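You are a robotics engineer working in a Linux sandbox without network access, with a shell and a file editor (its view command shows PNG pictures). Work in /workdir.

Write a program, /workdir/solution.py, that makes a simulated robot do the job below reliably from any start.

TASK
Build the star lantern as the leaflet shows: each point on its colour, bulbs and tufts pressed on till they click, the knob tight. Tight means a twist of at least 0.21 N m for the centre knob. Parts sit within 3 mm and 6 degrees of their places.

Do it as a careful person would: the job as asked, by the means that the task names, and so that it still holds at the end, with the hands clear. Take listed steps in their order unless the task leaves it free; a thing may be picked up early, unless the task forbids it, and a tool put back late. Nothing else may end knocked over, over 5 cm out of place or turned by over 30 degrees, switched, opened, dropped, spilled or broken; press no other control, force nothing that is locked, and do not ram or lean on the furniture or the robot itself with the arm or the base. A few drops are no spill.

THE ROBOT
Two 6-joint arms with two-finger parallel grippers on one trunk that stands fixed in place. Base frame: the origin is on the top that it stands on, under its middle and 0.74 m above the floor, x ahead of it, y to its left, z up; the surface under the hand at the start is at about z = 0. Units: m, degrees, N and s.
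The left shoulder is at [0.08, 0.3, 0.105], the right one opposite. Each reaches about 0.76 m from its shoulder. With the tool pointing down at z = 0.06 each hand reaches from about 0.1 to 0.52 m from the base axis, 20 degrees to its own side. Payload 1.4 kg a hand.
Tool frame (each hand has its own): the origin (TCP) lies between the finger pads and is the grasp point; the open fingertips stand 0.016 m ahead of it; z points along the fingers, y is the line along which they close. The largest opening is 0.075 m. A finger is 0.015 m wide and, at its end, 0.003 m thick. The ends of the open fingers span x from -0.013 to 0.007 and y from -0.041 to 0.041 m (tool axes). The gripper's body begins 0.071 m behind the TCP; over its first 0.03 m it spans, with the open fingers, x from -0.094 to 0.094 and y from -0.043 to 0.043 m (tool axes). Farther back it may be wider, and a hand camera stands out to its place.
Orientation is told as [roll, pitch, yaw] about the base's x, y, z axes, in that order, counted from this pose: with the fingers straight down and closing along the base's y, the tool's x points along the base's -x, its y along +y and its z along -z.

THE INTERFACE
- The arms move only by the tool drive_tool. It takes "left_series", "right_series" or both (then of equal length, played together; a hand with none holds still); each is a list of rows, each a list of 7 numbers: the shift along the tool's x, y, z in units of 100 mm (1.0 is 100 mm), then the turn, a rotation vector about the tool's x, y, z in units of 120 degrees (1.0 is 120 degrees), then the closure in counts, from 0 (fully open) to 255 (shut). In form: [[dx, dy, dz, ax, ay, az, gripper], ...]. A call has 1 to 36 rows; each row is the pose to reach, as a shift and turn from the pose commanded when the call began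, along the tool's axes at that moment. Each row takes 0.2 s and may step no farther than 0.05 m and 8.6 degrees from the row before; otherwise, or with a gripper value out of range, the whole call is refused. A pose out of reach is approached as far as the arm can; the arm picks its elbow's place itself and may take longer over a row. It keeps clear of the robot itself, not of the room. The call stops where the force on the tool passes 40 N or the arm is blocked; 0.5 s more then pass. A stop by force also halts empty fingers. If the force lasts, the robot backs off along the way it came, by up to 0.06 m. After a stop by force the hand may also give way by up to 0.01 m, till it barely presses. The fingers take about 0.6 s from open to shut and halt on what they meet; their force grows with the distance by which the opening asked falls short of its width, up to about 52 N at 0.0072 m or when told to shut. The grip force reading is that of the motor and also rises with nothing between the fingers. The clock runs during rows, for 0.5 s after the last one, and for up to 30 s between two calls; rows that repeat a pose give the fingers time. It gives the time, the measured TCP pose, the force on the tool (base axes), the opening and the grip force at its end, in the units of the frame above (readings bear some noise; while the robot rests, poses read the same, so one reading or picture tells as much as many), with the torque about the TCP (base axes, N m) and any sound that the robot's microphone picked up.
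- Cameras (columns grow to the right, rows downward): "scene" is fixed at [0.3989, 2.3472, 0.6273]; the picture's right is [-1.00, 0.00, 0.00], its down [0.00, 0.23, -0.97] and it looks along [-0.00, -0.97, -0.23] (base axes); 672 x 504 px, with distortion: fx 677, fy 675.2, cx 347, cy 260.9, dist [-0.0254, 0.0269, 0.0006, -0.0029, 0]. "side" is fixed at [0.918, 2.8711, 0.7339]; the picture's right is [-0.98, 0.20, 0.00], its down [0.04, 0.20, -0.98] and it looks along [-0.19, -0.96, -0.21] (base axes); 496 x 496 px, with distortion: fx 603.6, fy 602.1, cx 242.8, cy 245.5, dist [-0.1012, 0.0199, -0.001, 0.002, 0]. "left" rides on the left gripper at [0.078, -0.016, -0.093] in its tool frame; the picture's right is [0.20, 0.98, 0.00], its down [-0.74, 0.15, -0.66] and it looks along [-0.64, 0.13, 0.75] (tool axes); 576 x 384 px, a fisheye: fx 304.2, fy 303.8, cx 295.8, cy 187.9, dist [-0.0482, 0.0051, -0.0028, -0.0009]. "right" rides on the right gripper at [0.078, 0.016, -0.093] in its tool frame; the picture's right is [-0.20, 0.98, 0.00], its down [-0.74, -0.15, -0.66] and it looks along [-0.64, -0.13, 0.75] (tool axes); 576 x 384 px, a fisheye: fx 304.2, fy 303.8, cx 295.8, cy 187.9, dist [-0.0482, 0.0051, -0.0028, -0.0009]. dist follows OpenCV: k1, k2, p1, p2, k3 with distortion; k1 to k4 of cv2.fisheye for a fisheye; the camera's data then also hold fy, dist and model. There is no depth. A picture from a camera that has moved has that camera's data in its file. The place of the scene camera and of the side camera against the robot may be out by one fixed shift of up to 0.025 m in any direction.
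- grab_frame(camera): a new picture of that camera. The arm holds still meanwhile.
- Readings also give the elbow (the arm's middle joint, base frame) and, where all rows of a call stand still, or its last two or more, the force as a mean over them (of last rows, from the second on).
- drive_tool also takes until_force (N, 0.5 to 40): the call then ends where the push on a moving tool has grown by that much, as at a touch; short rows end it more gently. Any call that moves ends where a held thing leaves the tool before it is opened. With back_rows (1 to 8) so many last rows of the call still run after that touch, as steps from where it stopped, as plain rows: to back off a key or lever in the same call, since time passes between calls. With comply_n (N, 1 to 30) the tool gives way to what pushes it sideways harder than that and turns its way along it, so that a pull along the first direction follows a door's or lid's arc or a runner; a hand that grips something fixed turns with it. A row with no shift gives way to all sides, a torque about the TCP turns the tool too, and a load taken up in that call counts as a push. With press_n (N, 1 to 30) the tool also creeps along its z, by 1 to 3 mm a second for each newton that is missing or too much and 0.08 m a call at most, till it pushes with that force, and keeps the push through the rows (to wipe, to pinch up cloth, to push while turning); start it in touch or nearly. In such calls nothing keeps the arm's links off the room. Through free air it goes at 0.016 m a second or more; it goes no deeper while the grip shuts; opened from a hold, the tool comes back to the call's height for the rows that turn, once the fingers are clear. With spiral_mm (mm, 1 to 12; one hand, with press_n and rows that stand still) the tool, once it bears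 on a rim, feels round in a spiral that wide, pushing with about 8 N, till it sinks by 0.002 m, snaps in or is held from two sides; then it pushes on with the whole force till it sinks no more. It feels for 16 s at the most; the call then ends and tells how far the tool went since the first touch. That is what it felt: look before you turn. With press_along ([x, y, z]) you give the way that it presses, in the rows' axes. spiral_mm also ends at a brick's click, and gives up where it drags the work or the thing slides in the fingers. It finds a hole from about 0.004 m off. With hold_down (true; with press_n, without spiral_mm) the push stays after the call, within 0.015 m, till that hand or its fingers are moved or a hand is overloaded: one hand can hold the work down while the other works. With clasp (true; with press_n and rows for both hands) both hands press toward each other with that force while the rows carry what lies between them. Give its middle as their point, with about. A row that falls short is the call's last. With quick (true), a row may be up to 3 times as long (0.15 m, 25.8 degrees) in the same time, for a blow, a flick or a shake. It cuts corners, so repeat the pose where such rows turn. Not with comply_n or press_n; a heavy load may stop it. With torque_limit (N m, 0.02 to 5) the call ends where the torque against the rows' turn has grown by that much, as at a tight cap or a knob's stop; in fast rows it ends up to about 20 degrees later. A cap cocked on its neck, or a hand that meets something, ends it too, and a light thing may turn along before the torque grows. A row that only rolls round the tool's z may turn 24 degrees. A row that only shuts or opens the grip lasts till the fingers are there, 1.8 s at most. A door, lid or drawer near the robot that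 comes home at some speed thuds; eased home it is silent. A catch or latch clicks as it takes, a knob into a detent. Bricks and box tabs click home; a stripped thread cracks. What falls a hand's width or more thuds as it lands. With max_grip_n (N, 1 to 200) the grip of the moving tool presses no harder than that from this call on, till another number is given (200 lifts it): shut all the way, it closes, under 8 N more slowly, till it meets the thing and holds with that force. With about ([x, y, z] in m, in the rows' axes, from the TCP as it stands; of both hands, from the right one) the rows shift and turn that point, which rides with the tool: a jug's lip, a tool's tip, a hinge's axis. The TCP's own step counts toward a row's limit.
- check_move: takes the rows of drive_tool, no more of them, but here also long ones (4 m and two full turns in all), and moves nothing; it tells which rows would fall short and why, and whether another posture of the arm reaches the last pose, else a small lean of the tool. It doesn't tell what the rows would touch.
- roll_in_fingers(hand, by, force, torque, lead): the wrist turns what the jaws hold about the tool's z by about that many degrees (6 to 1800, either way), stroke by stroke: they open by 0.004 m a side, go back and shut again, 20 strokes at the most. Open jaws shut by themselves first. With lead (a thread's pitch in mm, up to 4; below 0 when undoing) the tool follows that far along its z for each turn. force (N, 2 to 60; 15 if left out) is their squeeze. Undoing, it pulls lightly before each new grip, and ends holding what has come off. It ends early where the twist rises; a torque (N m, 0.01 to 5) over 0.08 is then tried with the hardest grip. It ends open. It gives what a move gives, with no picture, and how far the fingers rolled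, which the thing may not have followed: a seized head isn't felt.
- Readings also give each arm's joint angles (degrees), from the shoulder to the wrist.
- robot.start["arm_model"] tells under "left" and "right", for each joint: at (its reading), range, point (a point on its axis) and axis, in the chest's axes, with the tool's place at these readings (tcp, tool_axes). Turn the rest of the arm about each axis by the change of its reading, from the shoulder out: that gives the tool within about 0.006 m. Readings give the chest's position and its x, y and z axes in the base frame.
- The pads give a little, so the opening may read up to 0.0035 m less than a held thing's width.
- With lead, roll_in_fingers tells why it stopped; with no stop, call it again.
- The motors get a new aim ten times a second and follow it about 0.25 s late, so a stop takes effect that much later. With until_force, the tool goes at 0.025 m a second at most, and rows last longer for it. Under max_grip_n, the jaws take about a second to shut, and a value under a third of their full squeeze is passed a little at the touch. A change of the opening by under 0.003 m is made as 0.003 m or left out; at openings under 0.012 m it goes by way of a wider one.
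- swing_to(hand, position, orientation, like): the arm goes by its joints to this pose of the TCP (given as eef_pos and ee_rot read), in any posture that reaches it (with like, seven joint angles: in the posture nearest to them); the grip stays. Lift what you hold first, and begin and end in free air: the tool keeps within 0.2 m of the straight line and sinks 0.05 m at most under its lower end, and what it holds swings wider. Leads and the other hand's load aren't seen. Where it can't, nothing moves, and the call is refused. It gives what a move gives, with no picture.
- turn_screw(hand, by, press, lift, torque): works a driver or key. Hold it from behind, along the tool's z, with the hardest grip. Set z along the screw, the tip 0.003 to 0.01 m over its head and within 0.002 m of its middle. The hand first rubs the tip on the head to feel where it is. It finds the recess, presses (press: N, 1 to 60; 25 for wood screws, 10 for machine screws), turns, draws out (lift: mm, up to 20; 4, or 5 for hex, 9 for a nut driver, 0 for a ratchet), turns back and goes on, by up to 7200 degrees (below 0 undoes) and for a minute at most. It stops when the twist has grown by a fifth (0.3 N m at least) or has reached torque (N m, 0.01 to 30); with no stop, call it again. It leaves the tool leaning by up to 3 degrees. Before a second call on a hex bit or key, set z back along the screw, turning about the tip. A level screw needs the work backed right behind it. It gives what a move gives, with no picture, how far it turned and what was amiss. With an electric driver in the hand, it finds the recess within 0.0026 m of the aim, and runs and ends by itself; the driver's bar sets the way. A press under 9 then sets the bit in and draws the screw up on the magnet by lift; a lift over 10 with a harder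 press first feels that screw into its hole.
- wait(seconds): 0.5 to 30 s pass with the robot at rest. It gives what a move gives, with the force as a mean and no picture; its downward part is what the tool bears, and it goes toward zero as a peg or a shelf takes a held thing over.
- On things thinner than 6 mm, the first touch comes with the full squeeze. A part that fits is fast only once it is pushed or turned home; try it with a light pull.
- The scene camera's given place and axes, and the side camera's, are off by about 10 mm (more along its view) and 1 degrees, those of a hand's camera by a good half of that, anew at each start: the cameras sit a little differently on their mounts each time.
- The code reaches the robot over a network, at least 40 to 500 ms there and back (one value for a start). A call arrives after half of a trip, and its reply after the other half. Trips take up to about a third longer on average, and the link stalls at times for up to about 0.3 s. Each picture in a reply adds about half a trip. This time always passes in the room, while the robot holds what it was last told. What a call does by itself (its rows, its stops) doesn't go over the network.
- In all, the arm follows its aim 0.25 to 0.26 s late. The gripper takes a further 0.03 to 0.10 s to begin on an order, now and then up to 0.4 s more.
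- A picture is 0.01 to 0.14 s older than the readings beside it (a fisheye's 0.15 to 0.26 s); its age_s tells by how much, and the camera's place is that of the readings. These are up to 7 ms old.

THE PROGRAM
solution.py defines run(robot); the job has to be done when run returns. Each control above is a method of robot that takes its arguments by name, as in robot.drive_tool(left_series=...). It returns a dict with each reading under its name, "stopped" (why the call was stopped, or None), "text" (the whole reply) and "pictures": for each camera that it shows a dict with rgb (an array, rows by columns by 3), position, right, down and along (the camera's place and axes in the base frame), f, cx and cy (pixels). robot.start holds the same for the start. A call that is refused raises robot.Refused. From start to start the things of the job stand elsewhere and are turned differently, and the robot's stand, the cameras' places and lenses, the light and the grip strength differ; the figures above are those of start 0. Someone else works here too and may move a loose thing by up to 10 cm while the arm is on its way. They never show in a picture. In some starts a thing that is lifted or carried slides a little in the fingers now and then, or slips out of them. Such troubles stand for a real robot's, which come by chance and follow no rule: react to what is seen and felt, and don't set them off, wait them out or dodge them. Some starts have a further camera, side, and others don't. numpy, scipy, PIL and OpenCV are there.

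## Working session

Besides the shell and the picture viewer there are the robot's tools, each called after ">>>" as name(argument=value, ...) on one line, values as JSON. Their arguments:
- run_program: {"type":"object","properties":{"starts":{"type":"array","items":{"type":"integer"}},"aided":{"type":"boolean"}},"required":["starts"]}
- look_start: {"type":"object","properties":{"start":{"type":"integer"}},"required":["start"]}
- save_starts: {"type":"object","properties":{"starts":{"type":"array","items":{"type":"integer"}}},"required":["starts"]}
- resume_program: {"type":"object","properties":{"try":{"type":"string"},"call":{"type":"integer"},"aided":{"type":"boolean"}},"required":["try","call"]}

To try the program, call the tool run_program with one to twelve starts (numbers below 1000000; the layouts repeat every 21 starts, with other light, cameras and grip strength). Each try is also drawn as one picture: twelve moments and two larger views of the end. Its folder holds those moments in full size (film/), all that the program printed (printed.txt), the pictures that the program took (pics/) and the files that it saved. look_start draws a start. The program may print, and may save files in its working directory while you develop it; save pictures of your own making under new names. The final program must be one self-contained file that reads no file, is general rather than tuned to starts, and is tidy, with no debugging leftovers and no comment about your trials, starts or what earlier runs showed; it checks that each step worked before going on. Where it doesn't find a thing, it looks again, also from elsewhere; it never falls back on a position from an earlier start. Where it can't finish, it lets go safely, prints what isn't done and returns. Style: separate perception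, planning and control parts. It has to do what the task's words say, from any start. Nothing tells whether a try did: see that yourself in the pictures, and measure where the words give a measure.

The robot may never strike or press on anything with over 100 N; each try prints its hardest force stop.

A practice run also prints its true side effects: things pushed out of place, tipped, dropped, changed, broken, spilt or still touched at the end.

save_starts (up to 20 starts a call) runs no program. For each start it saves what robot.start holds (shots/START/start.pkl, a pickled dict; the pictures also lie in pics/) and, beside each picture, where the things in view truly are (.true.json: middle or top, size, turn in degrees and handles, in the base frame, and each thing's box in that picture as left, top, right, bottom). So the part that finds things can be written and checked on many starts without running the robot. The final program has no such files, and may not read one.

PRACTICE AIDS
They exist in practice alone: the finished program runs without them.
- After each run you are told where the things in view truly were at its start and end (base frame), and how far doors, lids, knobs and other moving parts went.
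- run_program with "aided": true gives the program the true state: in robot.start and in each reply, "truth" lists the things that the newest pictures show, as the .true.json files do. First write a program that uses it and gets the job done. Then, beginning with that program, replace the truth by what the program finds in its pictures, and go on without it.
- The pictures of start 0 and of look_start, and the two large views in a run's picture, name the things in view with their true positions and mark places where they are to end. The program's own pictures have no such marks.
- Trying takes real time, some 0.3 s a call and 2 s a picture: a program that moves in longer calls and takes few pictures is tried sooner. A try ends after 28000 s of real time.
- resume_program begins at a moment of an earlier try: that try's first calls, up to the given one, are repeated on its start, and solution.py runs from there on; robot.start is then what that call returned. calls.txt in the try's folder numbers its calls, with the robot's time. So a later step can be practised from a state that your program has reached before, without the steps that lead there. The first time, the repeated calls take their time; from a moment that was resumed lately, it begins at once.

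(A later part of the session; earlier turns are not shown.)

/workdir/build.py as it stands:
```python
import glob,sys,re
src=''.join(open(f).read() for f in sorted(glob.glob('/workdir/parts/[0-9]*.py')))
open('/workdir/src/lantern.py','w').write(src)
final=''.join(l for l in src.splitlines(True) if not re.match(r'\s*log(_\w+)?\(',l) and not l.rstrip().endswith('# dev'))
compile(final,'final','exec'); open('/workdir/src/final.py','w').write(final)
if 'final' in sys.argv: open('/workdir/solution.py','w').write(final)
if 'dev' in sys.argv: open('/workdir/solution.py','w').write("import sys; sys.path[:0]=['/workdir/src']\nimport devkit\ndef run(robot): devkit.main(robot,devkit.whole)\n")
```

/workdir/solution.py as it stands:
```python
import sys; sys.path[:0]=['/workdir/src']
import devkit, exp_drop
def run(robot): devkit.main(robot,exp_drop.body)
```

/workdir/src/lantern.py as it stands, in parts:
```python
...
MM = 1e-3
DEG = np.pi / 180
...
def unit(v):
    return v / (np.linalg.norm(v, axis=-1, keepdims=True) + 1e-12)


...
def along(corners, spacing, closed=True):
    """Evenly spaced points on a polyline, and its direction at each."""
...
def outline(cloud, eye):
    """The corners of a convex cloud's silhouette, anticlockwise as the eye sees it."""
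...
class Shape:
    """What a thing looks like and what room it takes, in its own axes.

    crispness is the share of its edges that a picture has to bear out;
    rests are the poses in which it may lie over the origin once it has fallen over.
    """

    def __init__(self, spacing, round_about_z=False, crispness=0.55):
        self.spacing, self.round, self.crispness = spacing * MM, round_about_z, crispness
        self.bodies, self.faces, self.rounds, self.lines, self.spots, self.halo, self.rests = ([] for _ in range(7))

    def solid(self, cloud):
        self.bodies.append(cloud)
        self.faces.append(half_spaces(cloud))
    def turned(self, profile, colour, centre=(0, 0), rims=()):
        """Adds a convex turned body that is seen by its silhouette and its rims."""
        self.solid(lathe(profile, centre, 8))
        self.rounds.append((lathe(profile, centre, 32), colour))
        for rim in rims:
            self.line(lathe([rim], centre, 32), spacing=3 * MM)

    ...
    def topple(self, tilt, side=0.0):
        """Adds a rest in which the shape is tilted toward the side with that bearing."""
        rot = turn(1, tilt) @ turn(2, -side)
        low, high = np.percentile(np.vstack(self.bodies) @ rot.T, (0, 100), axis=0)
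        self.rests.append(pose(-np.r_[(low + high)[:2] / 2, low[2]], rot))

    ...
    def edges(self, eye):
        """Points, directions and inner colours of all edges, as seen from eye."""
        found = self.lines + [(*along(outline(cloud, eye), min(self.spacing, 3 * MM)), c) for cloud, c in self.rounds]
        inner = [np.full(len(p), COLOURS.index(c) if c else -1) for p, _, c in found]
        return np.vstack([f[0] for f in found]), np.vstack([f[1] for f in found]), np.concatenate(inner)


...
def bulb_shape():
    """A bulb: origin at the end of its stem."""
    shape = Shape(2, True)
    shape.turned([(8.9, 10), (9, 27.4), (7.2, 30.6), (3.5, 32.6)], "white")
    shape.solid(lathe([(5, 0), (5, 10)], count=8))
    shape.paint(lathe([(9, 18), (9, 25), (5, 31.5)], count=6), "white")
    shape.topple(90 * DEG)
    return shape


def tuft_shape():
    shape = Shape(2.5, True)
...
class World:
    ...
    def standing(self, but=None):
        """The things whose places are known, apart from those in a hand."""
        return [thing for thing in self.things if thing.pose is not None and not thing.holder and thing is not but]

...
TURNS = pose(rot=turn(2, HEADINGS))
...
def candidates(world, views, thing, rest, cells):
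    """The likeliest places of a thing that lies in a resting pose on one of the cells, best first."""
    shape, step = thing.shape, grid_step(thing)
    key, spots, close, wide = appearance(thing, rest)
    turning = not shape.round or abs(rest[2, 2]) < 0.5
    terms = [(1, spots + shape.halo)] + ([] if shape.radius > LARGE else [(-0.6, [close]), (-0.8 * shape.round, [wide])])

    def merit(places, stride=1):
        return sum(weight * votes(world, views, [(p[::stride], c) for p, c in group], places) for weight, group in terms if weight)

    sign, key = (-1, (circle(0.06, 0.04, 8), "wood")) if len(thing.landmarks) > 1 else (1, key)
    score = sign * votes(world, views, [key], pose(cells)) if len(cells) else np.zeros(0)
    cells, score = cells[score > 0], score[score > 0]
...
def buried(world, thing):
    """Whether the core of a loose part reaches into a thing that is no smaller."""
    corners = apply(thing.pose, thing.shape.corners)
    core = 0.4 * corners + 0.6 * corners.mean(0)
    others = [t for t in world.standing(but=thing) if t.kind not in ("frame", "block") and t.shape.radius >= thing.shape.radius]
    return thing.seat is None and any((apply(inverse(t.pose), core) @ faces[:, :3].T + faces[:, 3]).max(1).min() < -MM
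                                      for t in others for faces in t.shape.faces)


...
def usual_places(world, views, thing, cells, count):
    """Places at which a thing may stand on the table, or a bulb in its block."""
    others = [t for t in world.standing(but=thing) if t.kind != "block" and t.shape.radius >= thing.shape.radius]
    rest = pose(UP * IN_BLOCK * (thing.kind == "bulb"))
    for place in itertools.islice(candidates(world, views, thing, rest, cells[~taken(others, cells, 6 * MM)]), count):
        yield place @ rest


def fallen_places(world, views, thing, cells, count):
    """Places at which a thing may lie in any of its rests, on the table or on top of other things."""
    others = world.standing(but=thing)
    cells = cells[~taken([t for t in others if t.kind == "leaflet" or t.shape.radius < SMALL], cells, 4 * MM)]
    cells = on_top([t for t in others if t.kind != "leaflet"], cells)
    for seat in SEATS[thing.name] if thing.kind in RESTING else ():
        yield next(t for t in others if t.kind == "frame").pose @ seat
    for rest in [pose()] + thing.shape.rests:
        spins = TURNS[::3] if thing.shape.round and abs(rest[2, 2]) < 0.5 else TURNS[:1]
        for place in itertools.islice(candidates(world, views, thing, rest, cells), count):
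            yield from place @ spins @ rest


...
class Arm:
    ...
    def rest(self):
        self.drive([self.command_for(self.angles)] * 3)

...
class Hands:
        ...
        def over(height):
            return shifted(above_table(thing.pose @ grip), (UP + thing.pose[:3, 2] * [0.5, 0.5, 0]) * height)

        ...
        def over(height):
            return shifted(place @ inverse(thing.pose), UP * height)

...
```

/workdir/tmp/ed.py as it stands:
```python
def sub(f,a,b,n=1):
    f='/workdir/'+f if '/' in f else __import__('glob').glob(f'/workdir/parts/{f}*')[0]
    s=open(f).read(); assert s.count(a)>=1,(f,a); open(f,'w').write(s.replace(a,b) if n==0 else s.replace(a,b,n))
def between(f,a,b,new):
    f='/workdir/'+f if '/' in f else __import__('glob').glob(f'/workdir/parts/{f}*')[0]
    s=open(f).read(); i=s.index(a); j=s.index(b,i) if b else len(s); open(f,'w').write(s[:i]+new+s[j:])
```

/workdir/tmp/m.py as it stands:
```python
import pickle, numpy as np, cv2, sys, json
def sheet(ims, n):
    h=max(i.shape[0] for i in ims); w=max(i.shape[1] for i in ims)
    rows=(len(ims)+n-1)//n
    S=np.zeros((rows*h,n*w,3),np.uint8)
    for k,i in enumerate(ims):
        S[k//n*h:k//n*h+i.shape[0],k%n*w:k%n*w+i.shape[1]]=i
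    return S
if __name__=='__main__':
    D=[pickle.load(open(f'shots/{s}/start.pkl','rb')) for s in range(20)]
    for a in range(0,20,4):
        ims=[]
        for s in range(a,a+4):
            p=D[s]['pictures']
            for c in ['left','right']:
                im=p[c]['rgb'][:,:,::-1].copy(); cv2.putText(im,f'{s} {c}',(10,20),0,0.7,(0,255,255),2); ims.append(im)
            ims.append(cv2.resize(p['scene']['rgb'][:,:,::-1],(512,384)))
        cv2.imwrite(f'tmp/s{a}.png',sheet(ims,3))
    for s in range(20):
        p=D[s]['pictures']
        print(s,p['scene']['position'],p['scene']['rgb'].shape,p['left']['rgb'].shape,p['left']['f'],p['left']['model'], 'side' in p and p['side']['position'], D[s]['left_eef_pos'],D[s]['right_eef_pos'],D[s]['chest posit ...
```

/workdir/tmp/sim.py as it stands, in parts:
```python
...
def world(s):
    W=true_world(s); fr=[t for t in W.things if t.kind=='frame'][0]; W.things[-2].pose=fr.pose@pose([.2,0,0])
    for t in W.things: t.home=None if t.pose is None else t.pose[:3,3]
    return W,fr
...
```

```bash
cd /workdir && grep "^ *\(####\|==\|!!\|TRUTH\|DROP\|find\|set down\|STOP\|SURVEY\|Trace\|opening\|held\|grip off\|dipped\|heard\)" runs/040_start78/log.txt | sed -n '/####/,$p' | cut -c1-135
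```

```text
#### drop bulb 44
  == bulb left cost 1.50 pitch 15 [0.23 0.09]  @45
  grip off [-0.41 -0.25  1.38  0.49  0.53  0.2 ] 
  opening 0.0168 27.20 
  held [-0.14  0.02  1.51  0.04 -0.58  0.23] 
   DROP at row 2 of 11 [0.37 0.14 0.1 ]
  !! TROUBLE dropped on purpose @61
   TRUTH lantern bulb [0.334, 0.107, 0.016] -19.0 tilt 157 [-0.004, 0.036]
   find bulb 4 views [] False [-0.01 -0.02 -0.04] 8s
   find bulb 8 views [array([324.,  83.,   9.,  90.])] True [0.02 0.01 0.  ] 18s
   find bulb 4 views [] False [-0.07 -0.09 -0.09] 19s
   TRUTH yellow star point [0.296, -0.045, 0.032] -43.0 tilt 0 [0.0, 0.063]
   find bulb 12 views [array([340., 116.,   9.,  90.])] True [0.12 0.09 0.07] 15s
   find bulb 4 views [array([333., 110.,  -3.,  20.])] True [ 0.06 -0.07 -0.1 ] 24s
  == bulb left cost 2.20 pitch 5 [0.33 0.11]  @120
  grip off [ 0.17 -0.42  0.95 -0.09  0.44 -0.11] 
  opening 0.0171 26.20 
   TRUTH lantern bulb [0.333, 0.107, 0.077] -20.0 tilt 157 [0.057, 0.097]
  held [ 0.24  0.    0.88 -0.01 -0.44 -0.15] 
   TRUTH lantern bulb [0.412, 0.189, 0.089] -44.0 tilt 178 [0.073, 0.106]
   TRUTH lantern bulb [0.413, 0.184, 0.05] -45.0 tilt 178 [0.034, 0.067]
  dipped bulb [-0.69 -0.09  6.94  0.08  0.89  0.  ]
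  !! TROUBLE the bulb does not click @155
  dipped bulb [0.27 0.26 7.84 0.02 0.56 0.  ]
  !! TROUBLE the bulb does not click @175
  dipped bulb [ 0.06  0.17  8.43 -0.15  0.85  0.  ]
  !! TROUBLE the bulb does not click @200
   TRUTH lantern bulb [0.291, 0.169, 0.093] -65.0 tilt 172 [0.075, 0.111]
  set down [-3.23  1.67 -2.18  0.94  1.58 -0.04] 
   TRUTH lantern bulb [0.287, 0.171, 0.016] -65.0 tilt 180 [0.0, 0.032]
   find bulb 4 views [array([280., 170.,  -0.,   0.])] True [0.19 0.15 0.14] 9s
   find bulb 4 views [array([279., 170.,  -1.,   0.])] True [ 0.06  0.05 -0.12] 14s
  == bulb left cost 1.10 pitch 25 [0.28 0.17]  @227
  grip off [ 0.17 -0.55  1.29  0.21  0.32  1.75] 
  opening 0.0171 27.40 
   TRUTH lantern bulb [0.286, 0.17, 0.077] -65.0 tilt 180 [0.061, 0.093]
  held [ 0.76 -0.04  1.06  0.68 -0.4   1.74] 
  dipped bulb [ 0.91  0.42  9.91 -0.02 -0.08  0.  ]
  dipped bulb [ 0.19 -0.07  9.15  0.05  0.62 -0.  ]
  dipped bulb [-1.33  0.02  9.06  0.11  0.64 -0.  ]
  dipped bulb [1.54 0.2  9.63 0.21 0.71 0.  ]
  dipped bulb [-0.18  1.59  9.77  0.16  0.54  0.  ]
  dipped bulb [ 0.38 -2.01  9.65  0.19  0.46  0.  ]
  dipped bulb [-3.57 -0.14  8.73  0.36  0.63  0.  ]
   TRUTH lantern bulb [0.42, 0.184, 0.045] -51.0 tilt 180 [0.029, 0.061]
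  dipped bulb [ 3.64  0.42 10.61  0.67 -2.52 -0.  ]
  !! TROUBLE the bulb does not go on its seat @362
   TRUTH lantern bulb [0.415, 0.186, 0.081] -50.0 tilt 175 [0.064, 0.098]
  dipped bulb [ 0.37 -0.33 10.38 -0.08 -0.48 -0.  ]
  dipped bulb [ 0.18  0.12 10.62  0.58 -0.09 -0.  ]
  dipped bulb [-1.05  0.07 10.23  0.34  0.09 -0.  ]
  dipped bulb [ 1.63 -0.17 10.26  0.32  0.45 -0.  ]
  dipped bulb [ 0.33  1.53 10.28  0.12  0.25 -0.  ]
  dipped bulb [ 0.33 -1.79 10.   -0.05  0.06 -0.  ]
  dipped bulb [-3.39  0.27  9.5  -0.05  0.16 -0.  ]
  dipped bulb [ 3.55  0.17  9.83  0.29  0.12 -0.  ]
  !! TROUBLE the bulb does not go on its seat @446
  dipped bulb [-0.03 -0.51 10.05 -0.04  0.05 -0.  ]
  dipped bulb [-0.55 -0.33 10.36 -0.2  -0.03 -0.  ]
  dipped bulb [-1.12 -0.12 10.16  0.04  0.3   0.  ]
  dipped bulb [ 1.58  0.05 10.54  0.21  0.37 -0.  ]
  dipped bulb [ 0.49  1.08 10.29 -0.35  0.34 -0.  ]
  dipped bulb [-0.19 -1.8  10.2   0.22  0.41  0.  ]
  dipped bulb [-2.79  0.37 10.58 -0.05 -0.14  0.  ]
  dipped bulb [ 3.7   0.4  10.05 -0.22  0.03  0.  ]
  !! TROUBLE the bulb does not go on its seat @543
   TRUTH lantern bulb [0.428, 0.356, 0.086] -36.0 tilt 170 [0.068, 0.104]
  set down [-2.    2.18  0.85 -0.13  0.7   0.48] 
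   TRUTH lantern bulb [0.426, 0.351, 0.016] -36.0 tilt 180 [0.0, 0.032]
   find bulb 4 views [array([413., 353.,   6.,   0.])] True [0.2  0.18 0.14] 8s
   find bulb 4 views [array([417., 351.,  -1.,   0.])] True [ 0.12  0.04 -0.2 ] 15s
  == bulb left cost 1.70 pitch 35 [0.42 0.35]  @570
  grip off [-0.35 -0.06  2.36  0.03  0.17 -0.25] 
  opening 0.0168 27.10 
   TRUTH lantern bulb [0.423, 0.351, 0.077] -36.0 tilt 180 [0.061, 0.093]
  held [ 0.98  0.    2.18 -0.15 -0.17 -0.21] 
   TRUTH lantern bulb [0.419, 0.184, 0.056] -51.0 tilt 178 [0.039, 0.072]
  dipped bulb [-0.35  0.25  8.01  0.02  0.76 -0.  ]
  !! TROUBLE the bulb does not click @605
#### FAILED bulb the bulb fails again and again
   TRUTH lantern bulb [0.476, 0.4, 0.093] -23.0 tilt 178 [0.076, 0.109]
  set down [-3.41  0.98 -3.89 -0.3   1.15  0.05] 
   TRUTH lantern bulb [0.474, 0.396, 0.016] -23.0 tilt 180 [0.0, 0.032]
#### drop tuft 617
  == tuft left cost 0.70 pitch 10 [ 0.16 -0.06]  @617
  grip off [ 0.31 -0.28  0.92 -0.03 -0.01 -0.2 ] 
  opening 0.0259 27.90 
  held [ 0.24  0.01  0.78 -0.03  0.08 -0.24] 
   DROP at row 7 of 14 [0.38 0.21 0.09]
  !! TROUBLE dropped on purpose @633
   TRUTH tinsel tuft [0.327, 0.043, 0.013] -30.0 tilt 90 [-0.003, 0.03]
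   find tuft 4 views [] False [-0.11 -0.13 -0.14] 9s
   find tuft 8 views [] False [-0.07 -0.15 -0.16] 20s
   find tuft 12 views [array([312.,  31.,  14.,  90.])] True [0.06 0.01 0.  ] 13s
   find tuft 4 views [array([312.,  31.,  14.,  90.])] True [0.07 0.06 0.04] 18s
  !! TROUBLE the tuft is out of reach @684
  !! TROUBLE the tuft is out of reach @689
  == slide left [0.47 0.17] [-20.  30.   0.] @693
  grip off [-0.32  0.64  3.15  0.25  0.37  0.04] 
  opening 0.0077 23.50 
   TRUTH star frame [0.466, 0.187, 0.039] -142.0 tilt 0 [-0.001, 0.078]
   find frame 1 views  True [0.27] 0s
  !! TROUBLE the tuft is out of reach @716
  !! TROUBLE the tuft is out of reach @716
  !! TROUBLE the tuft is out of reach @716
  !! TROUBLE the tuft is out of reach @716
  !! TROUBLE the tuft is out of reach @716
  !! TROUBLE the tuft is out of reach @716
  !! TROUBLE the tuft is out of reach @716
  !! TROUBLE the tuft is out of reach @716
  !! TROUBLE the tuft is out of reach @716
#### FAILED tuft the tuft fails again and again
#### drop bulb 716
  == bulb left cost 0.90 pitch 15 [0.46 0.4 ]  @716
  grip off [ 0.05 -0.2   3.3  -0.46 -0.03 -0.27] 
  opening 0.0171 26.60 
   TRUTH lantern bulb [0.473, 0.395, 0.078] -23.0 tilt 180 [0.062, 0.094]
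  held [ 0.89 -0.05  3.28 -0.08 -0.2  -0.16] 
   DROP at row 0 of 10 [0.5  0.3  0.09]
  !! TROUBLE dropped on purpose @740
   TRUTH lantern bulb [0.477, 0.364, 0.009] 6.0 tilt 90 [-0.003, 0.021]
   find bulb 4 views [array([441., 235.,  21.,  90.])] True [ 0.02  0.01 -0.02] 7s
   find bulb 4 views [] False [-0.11 -0.12 -0.14] 17s
   find bulb 12 views [] False [-0.03 -0.03 -0.06] 29s
   find bulb 12 views [array([439., 278.,  22.,  90.])] True [0.14 0.09 0.09] 10s
   find bulb 4 views [array([450., 260.,  -4.,   4.])] True [ 0.12 -0.74 -0.74] 10s
  == bulb left cost 4.50 pitch 25 [0.45 0.26]  @801
  grip off [ 1.83  0.23  5.03 -0.06 -0.82  1.44] 
  opening 0.0175 29.90 
   TRUTH star frame [0.461, 0.187, 0.071] -146.0 tilt 14 [-0.017, 0.159]
  held [ 1.89 -0.    4.67  0.64  0.18  1.36] 
   TRUTH star frame [0.511, 0.22, 0.078] -89.0 tilt 16 [-0.01, 0.165]
   TRUTH star frame [0.38, 0.187, 0.102] -56.0 tilt 30 [-0.032, 0.235]
   TRUTH star frame [0.597, 0.246, 0.116] -7.0 tilt 36 [-0.027, 0.259]
   TRUTH red star point [0.638, 0.399, 0.032] 48.0 tilt 0 [0.0, 0.063]
   TRUTH green star point [0.763, 0.331, 0.032] 21.0 tilt 0 [0.0, 0.063]
  !! TROUBLE the frame is not where it was @823
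   TRUTH star frame [0.452, 0.174, 0.109] -51.0 tilt 34 [-0.038, 0.255]
   find frame 1 views  False [] 0s
   TRUTH star frame [0.452, 0.212, 0.124] -144.0 tilt 45 [-0.048, 0.297]
   find frame 1 views  False [] 0s
   TRUTH star frame [0.521, 0.199, 0.112] 4.0 tilt 32 [-0.009, 0.232]
   find frame 1 views  False [-0.67] 0s
  STOP stopped in row 8 (left hand): the held thing left the tool; the commanded pose is now the measured one 
   TRUTH star frame [0.509, 0.16, 0.039] -13.0 tilt 0 [-0.001, 0.078]
   find frame 1 views  True [0.26] 0s
  dipped bulb [ 0.16 -0.41 10.17 -0.31  0.34 -0.  ]
  STOP stopped in row 3 (left hand): the arm was blocked (hand on something outside); the commanded pose is now the measured one 
  STOP stopped in row 4 (left hand): the force on the tool passed its limit at 40 N (the readings are from after the stop); the command
  !! TROUBLE the bulb does not click @861
   find bulb 4 views [array([532., 114.,  21.,  90.])] True [ 0.04  0.02 -0.05] 5s
   find bulb 4 views [] False [-0.11 -0.12 -0.14] 14s
   find bulb 12 views [array([493., 133.,  16.,  90.])] True [ 0.15 -0.02 -0.03] 40s
   find bulb 4 views [array([486., 164.,  15.,  90.])] True [ 0.1   0.01 -0.14] 12s
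  == bulb left cost 20.60 pitch 105 [0.49 0.16] [0.32 0.24] @898
  grip off [ 0.13 -1.05  2.9   0.63  0.66 -5.55] 
  opening 0.0273 28.70 
  !! TROUBLE the fingers did not close on the bulb @931
   find bulb 4 views [array([547., 146.,  21.,  90.])] True [0.02 0.01 0.  ] 11s
   find bulb 4 views [] False [-0.06 -0.06 -0.09] 22s
   find bulb 12 views [] False [-0.04 -0.05 -0.06] 41s
   find bulb 12 views [array([468., 348.,   9.,  90.])] True [0.12 0.12 0.11] 10s
   find bulb 4 views [array([469., 347.,   9.,  90.])] True [0.21 0.2  0.2 ] 12s
  == bulb left cost 15.70 pitch 90 [0.47 0.35] [0.32 0.24] @990
  grip off [-0.52 -0.01 -0.02 -0.88  0.49 -0.11] 
  opening 0.0171 27.10 
   TRUTH lantern bulb [0.475, 0.364, 0.068] 6.0 tilt 90 [0.056, 0.081]
  held [-0.73  0.    0.2   0.57 -0.94  0.13] 
   TRUTH lantern bulb [0.338, 0.258, 0.08] -14.0 tilt 90 [0.068, 0.092]
  set down [-0.09  0.49  0.54  0.44  0.82 -0.15] 
   TRUTH lantern bulb [0.335, 0.261, 0.009] -15.0 tilt 90 [-0.004, 0.021]
  == bulb left cost 10.90 pitch 55 [0.32 0.24]  @1014
  grip off [ 0.79  0.18  0.7  -0.56  0.46  0.06] 
  opening 0.0171 28.20 
   TRUTH lantern bulb [0.336, 0.26, 0.07] -14.0 tilt 90 [0.057, 0.082]
  held [-1.84  0.02  2.24  0.25 -0.6   0.16] 
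  dipped bulb [0.88 0.64 7.11 0.21 0.69 0.  ]
  == bulb left cost 1.90 pitch 5 [0.44 0.19]  @1054
  grip off [-0.53  0.07 -0.47  0.28  0.66  0.07] 
  opening 0.0171 27.40 
  held [-1.03  0.05 -0.46  0.   -0.65  0.04] 
  dipped bulb [-0.59 -0.02  4.68 -0.1   1.01  0.  ]
    heard: snap @1087
#### OK bulb True
#### drop tuft 1092
  == slide left [0.5  0.16] [-40.  30.   0.] @1092
  grip off [ 0.12 -0.16  2.93  0.1   0.16  0.02] 
  opening 0.0077 23.10 
   TRUTH star frame [0.48, 0.182, 0.039] -19.0 tilt 0 [-0.001, 0.078]
   find frame 1 views  True [ 0.24 -0.66 -0.69] 1s
  == tuft left cost 0.70 pitch 10 [ 0.2  -0.02]  @1114
  grip off [ 0.4  -1.02  1.56  0.57 -0.08 -0.03] 
  opening 0.0255 27.20 
  held [ 0.91  0.01  1.31  0.   -0.41 -0.05] 
   DROP at row 0 of 9 [0.29 0.06 0.09]
  !! TROUBLE dropped on purpose @1130
   TRUTH tinsel tuft [0.204, -0.006, 0.014] -134.0 tilt 0 [0.0, 0.029]
   find tuft 4 views [array([196.,  -6.,   0.,   0.])] True [0.04 0.03 0.01] 2s
   find tuft 4 views [] False [-0.02 -0.02 -0.03] 11s
   find tuft 12 views [array([196.,  -7.,   0.,   0.])] True [ 0.05  0.01 -0.1 ] 14s
   find tuft 4 views [array([196.,  -8.,   0.,   0.])] True [0.08 0.08 0.08] 13s
  == tuft left cost 0.80 pitch 20 [ 0.2  -0.01]  @1164
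  grip off [ 0.12 -0.66 -0.52  0.72  0.1   0.23] 
  opening 0.0255 26.80 
  held [-0.09  0.05 -0.71  0.08 -0.57  0.17] 
  dipped tuft [0.19 0.09 7.93 0.32 1.   0.  ]
    heard: snap @1198
#### OK tuft True
```

```bash
cd /workdir; ls runs/040_start7*/insp* | tr '\n' ' '; cat tmp/iv.py; cat tmp/iv2.py
```

```text
runs/040_start71/insp_0115.pkl runs/040_start71/insp_0178.pkl runs/040_start71/insp_0292.pkl runs/040_start71/insp_0430.pkl runs/040_start71/insp_0500.pkl runs/040_start71/insp_0599.pkl runs/040_start71/insp_0669.pkl runs/040_start71/insp_0710.pkl runs/040_start78/insp_0087.pkl runs/040_start78/insp_0119.pkl runs/040_start78/insp_0227.pkl runs/040_start78/insp_0570.pkl runs/040_start78/insp_0684.pkl runs/040_start78/insp_0758.pkl runs/040_start78/insp_0800.pkl runs/040_start78/insp_0879.pkl runs/040_start78/insp_0897.pkl runs/040_start78/insp_0949.pkl runs/040_start78/insp_0989.pkl runs/040_start78/insp_1148.pkl runs/040_start78/insp_1164.pkl from sv import *
from m import sheet
def loadi(f):
    W,raws,i,area,tr=pickle.load(open(f,'rb')); reshape(W); return W,[mkview(r) for r in raws],W.things[i],area,tr
if __name__=='__main__':
    ims=[]
    for f in sys.argv[1:]:
        W,V,t,area,tr=loadi('/workdir/runs/'+f); c=np.r_[area.mean(1),.03 if t.kind=='point' else .012]
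        for v in V:
            px,_=W.in_sight(v,c[None]); d=np.linalg.norm(c-W.camera(v)[:3,3]); h=(t.shape.radius+.02)/d*304; o=300
            M=np.array([[-o/2/h,0,o/2+px[0,0]*o/2/h],[0,-o/2/h,o/2+px[0,1]*o/2/h]])
            im=cv2.warpAffine(np.asarray(v.raw[1]['rgb'])[:,:,::-1],M,(o,o),flags=cv2.INTER_CUBIC); cv2.putText(im,f'{f[-8:-4]} {v.hand} {d:.2f}',(3,14),0,.45,(0,255,255),1); ims.append(im)
    cv2.imwrite('/workdir/tmp/a.png',sheet(ims,4))
from iv import *
ims=[]
for f in sys.argv[1:]:
    W,V,t,area,tr=loadi('/workdir/runs/'+f); t0=time.process_time(); O=offers_for(W,V,t,area,1,True); print(f[-17:],t.name,f'{time.process_time()-t0:.0f}s'); seen=[]
    for m,p,s in O:
        b=W.snapshot(); W.put(t,p,s); F=[]; lantern.log_fit=lambda w,v,tt,fit:F.append((v,fit)); confirm(W,V,t); lantern.log_fit=lambda *a:None; q=t.pose; W.restore(b)
        if any(np.linalg.norm((q-o)[:3,2])<.3 and np.linalg.norm((q-o)[:3,3])<.01 and (t.shape.round or np.linalg.norm((q-o)[:3,0])<.3) for o in seen): continue
        print(f'   {m:.2f}',(q[:3,3]*1000).round(),'axis',q[:3,2],' '.join(f'{int(x.good)}:{x.match:.2f}/{x.tint:.2f}' for v,x in F))
        if not seen: ims+=[cv2.resize(overlay(v,x,f'{f[-8:-4]} {x.match:.2f}'),(250,250)) for v,x in F[:3]]
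        seen.append(q)
        if len(seen)>2: break
cv2.imwrite('a.png',sheet(ims,6))
```

```bash
cd /workdir/tmp && python iv.py 040_start71/insp_0178.pkl 040_start71/insp_0292.pkl 040_start78/insp_0119.pkl 040_start78/insp_0989.pkl
```

```text
(no output)
```

View /workdir/tmp/a.png

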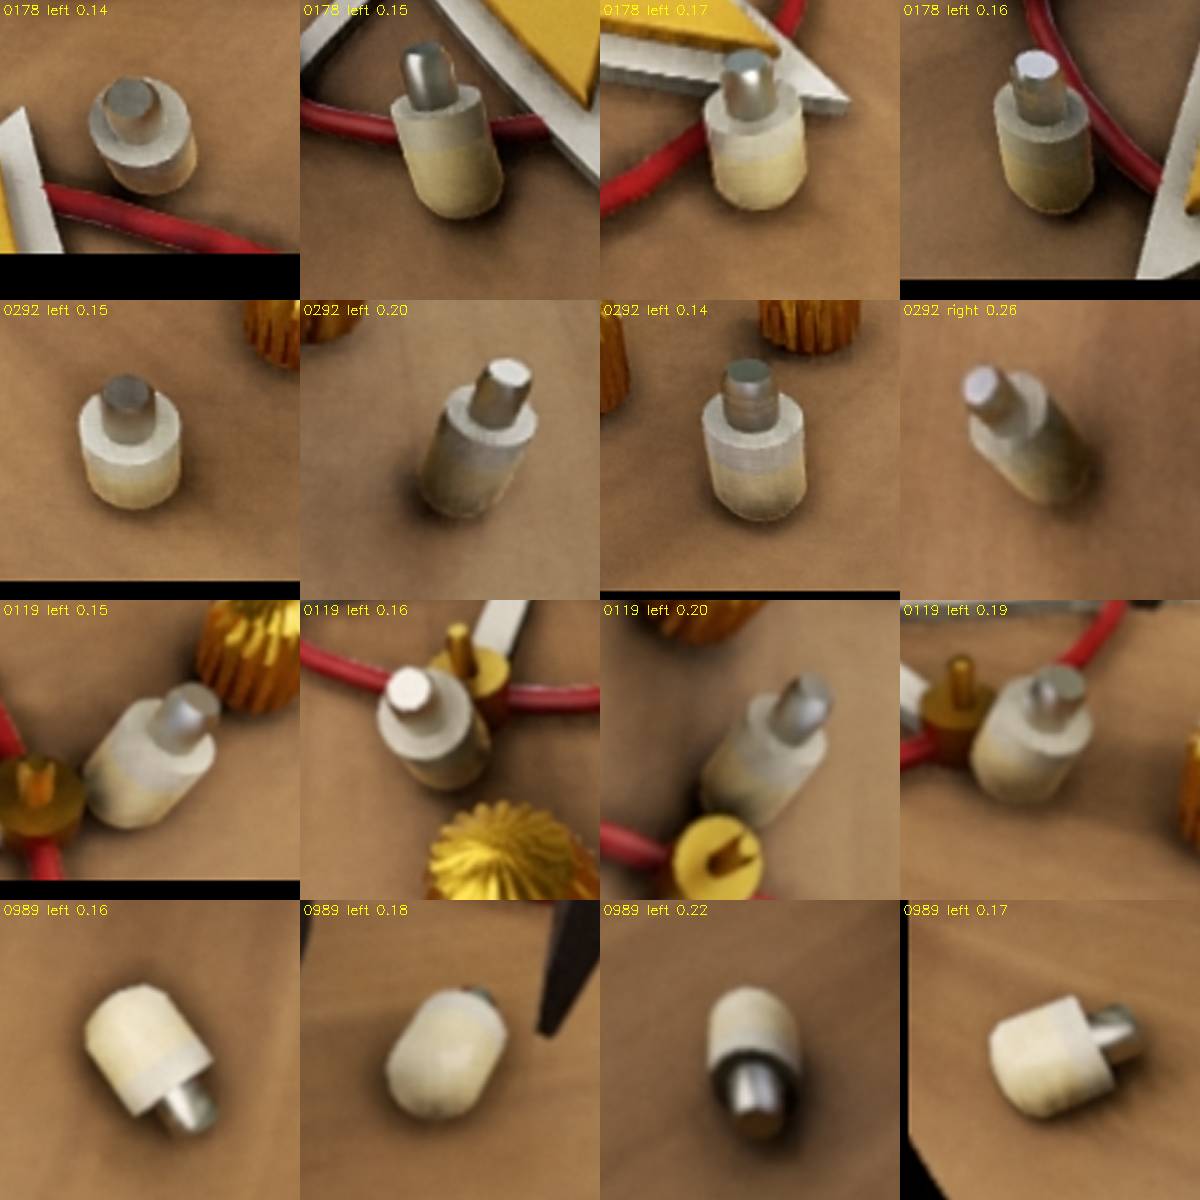

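```bash
cd /workdir/tmp && cp -r ../parts parts_v4 && python - <<'EOF'
from ed import *
sub('20','''    rests are the poses in which it may lie over the origin once it has fallen over.
''','''    rests are the poses in which it may lie over the origin once it has fallen over;
    underside is a shape whose edges count only in a view from below or from the side.
''')
sub('20','''        self.bodies, self.faces, self.rounds, self.lines, self.spots, self.halo, self.rests = ([] for _ in range(7))
''','''        self.bodies, self.faces, self.rounds, self.lines, self.spots, self.halo, self.rests = ([] for _ in range(7))
        self.underside = None
''')
sub('20','''        found = self.lines + [(*along(outline(cloud, eye), min(self.spacing, 3 * MM)), c) for cloud, c in self.rounds]
''','''        pieces = [self] + [self.underside] * bool(self.underside and unit(eye)[2] < 0.2)
        found = [line for piece in pieces for line in piece.lines]
        found += [(*along(outline(cloud, eye), min(self.spacing, 3 * MM)), c) for piece in pieces for cloud, c in piece.rounds]
''')
sub('20','''    shape.topple(90 * DEG)
    return shape


def tuft_shape''','''    shape.underside = Shape(2)
    shape.underside.turned([(4.2, 0), (5, 1), (5, 10)], None)
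    for tilt in (90, 157, 180):
        shape.topple(tilt * DEG)
    return shape


def tuft_shape''')
sub('45','''    others = [t for t in world.standing(but=thing) if t.kind not in ("frame", "block") and t.shape.radius >= thing.shape.radius]
    return thing.seat''','''    others = [t for t in world.standing(but=thing) if t.kind != "block" and t.shape.radius >= thing.shape.radius]
    return thing.seat''')
sub('45','turning = not shape.round or abs(rest[2, 2]) < 0.5','turning = not shape.round or abs(rest[2, 2]) < 0.5')
sub('45','spins = TURNS[::3] if thing.shape.round and abs(rest[2, 2]) < 0.5 else TURNS[:1]','spins = TURNS[::3] if thing.shape.round and abs(rest[2, 2]) < 0.99 else TURNS[:1]')
EOF
cd .. && python build.py dev && cd tmp && python iv2.py 040_start71/insp_0178.pkl 040_start71/insp_0292.pkl 040_start71/insp_0430.pkl 040_start78/insp_0119.pkl 040_start78/insp_0227.pkl 040_start78/insp_0570.pkl 040_start78/insp_0800.pkl 040_start78/insp_0897.pkl 040_start78/insp_0989.pkl 040_start78/insp_0087.pkl
```

```text
t71/insp_0178.pkl bulb 23s
   0.13 [352.  76.  32.] axis [-0.19 -0.34 -0.92] 0:0.44/0.89 1:0.99/0.52 1:0.97/0.74 1:0.94/0.39
   0.09 [347.  63.  -3.] axis [0.16 0.29 0.95] 1:0.85/0.67 1:0.94/0.74 1:0.89/0.67 1:0.85/0.86
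   -0.09 [369.  67.   9.] axis [-0.93 -0.37 -0.  ] 1:0.56/0.79 0:0.43/0.61 0:0.36/0.45 0:0.53/0.68
t71/insp_0292.pkl bulb 18s
   0.09 [234.  30.  -1.] axis [-0.  0.  1.] 1:0.94/0.76 1:0.92/0.88 1:0.77/0.68 1:0.70/0.65
   0.08 [233.  28.  33.] axis [-0.  0. -1.] 1:0.96/0.47 1:0.94/0.57 1:0.86/0.27 1:0.82/0.36
   0.03 [233.  33.  31.] axis [-0.02 -0.37 -0.93] 1:0.71/0.63 0:0.41/0.60 0:0.42/0.17 1:0.81/0.27
t71/insp_0430.pkl bulb 19s
   0.13 [233.  75.  33.] axis [-0. -0. -1.] 1:0.97/0.49 1:0.98/0.60 1:0.92/0.34 1:0.93/0.28
   0.10 [233.  75.  -4.] axis [-0.01  0.01  1.  ] 1:0.87/0.79 1:0.96/0.83 1:0.87/0.67 1:0.89/0.71
   -0.18 [235.  78.  31.] axis [-0.23 -0.32 -0.92] 0:0.32/0.83 0:0.47/0.81 1:0.80/0.86 0:0.47/0.17
t78/insp_0119.pkl bulb 30s
   0.08 [322. 102.  31.] axis [ 0.33  0.21 -0.92] 0:0.50/0.78 0:0.48/0.29 1:0.84/0.55 1:0.86/0.44
   0.06 [333. 110.  -3.] axis [-0.3  -0.15  0.94] 1:0.91/0.88 1:0.94/0.69 1:0.79/0.72 1:0.78/0.73
   -0.11 [317.  90.  10.] axis [0.5  0.86 0.  ] 1:0.67/0.81 1:0.76/0.68 0:0.35/0.49 0:0.44/0.55
t78/insp_0227.pkl bulb 17s
   0.08 [279. 170.  33.] axis [ 0.  0. -1.] 1:0.89/0.52 1:0.94/0.42 1:0.90/0.39 1:0.88/0.29
   0.06 [278. 170.  -1.] axis [-0. -0.  1.] 1:1.00/0.79 1:0.83/0.81 0:0.49/0.79 1:0.68/0.67
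   0.00 [276. 168.  34.] axis [ 0.28  0.17 -0.94] 0:0.31/0.93 1:0.72/0.81 0:0.46/0.30 0:0.67/0.45
t78/insp_0570.pkl bulb 20s
   0.12 [418. 351.  33.] axis [-0. -0. -1.] 1:0.94/0.62 1:0.94/0.33 1:0.92/0.22 1:0.96/0.63
   0.12 [417. 351.  -1.] axis [-0. -0.  1.] 1:0.89/0.86 1:0.72/0.69 1:0.91/0.79 1:0.91/0.87
   0.05 [415. 351.  33.] axis [ 0.33  0.08 -0.94] 0:0.62/0.42 0:0.45/0.55 0:0.30/0.41 1:0.77/0.83
t78/insp_0800.pkl bulb 17s
   -0.76 [446. 249.  12.] axis [-0.  0.  1.] 1:0.81/0.49 0:0.26/0.17 0:0.39/0.60 0:0.32/0.35
   -0.78 [430. 233.  16.] axis [-0.59  0.81  0.  ] 0:0.36/0.77 0:0.42/0.83 0:0.45/0.82
   -0.79 [404. 248.  16.] axis [ 0.99 -0.15  0.  ] 0:0.47/0.74 0:0.39/0.39 0:0.48/0.49
t78/insp_0897.pkl bulb 19s
   -0.30 [486. 125.  10.] axis [-0.01  0.06  1.  ] 0:0.49/0.87 0:0.26/0.56 1:0.56/0.87 0:0.71/0.55
   -0.70 [514. 150.  15.] axis [ 0.  1. -0.] 0:0.39/0.48 1:0.57/0.80
   -0.70 [499. 167.  15.] axis [ 1.   -0.03  0.  ] 0:0.53/0.94 0:0.47/0.94
t78/insp_0989.pkl bulb 18s
   0.12 [476. 350.   9.] axis [-0.42  0.91  0.  ] 0:0.52/0.84 1:0.73/0.84 0:0.53/0.81 1:0.67/0.80
   0.11 [469. 347.   9.] axis [-0.12  0.99  0.  ] 1:0.86/0.94 1:0.90/0.76 1:0.98/0.88 1:0.70/0.93
   0.10 [459. 348.   9.] axis [0.36 0.93 0.  ] 0:0.55/0.87 1:0.64/0.75 1:0.58/0.80 0:0.45/0.74
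t78/insp_0087.pkl bulb 28s
   0.08 [321. 105.  31.] axis [ 0.36  0.15 -0.92] 0:0.50/0.90 1:0.94/0.49 0:0.92/0.15 1:0.89/0.41
   -0.07 [327. 107.  -5.] axis [-0.04 -0.01  1.  ] 1:0.74/0.61 1:0.66/0.60 1:0.62/0.77 1:0.85/0.64
   -0.15 [327. 108.  33.] axis [ 0. -0. -1.] 0:0.42/0.84 0:0.48/0.28 0:0.46/0.31 1:0.79/0.29
```

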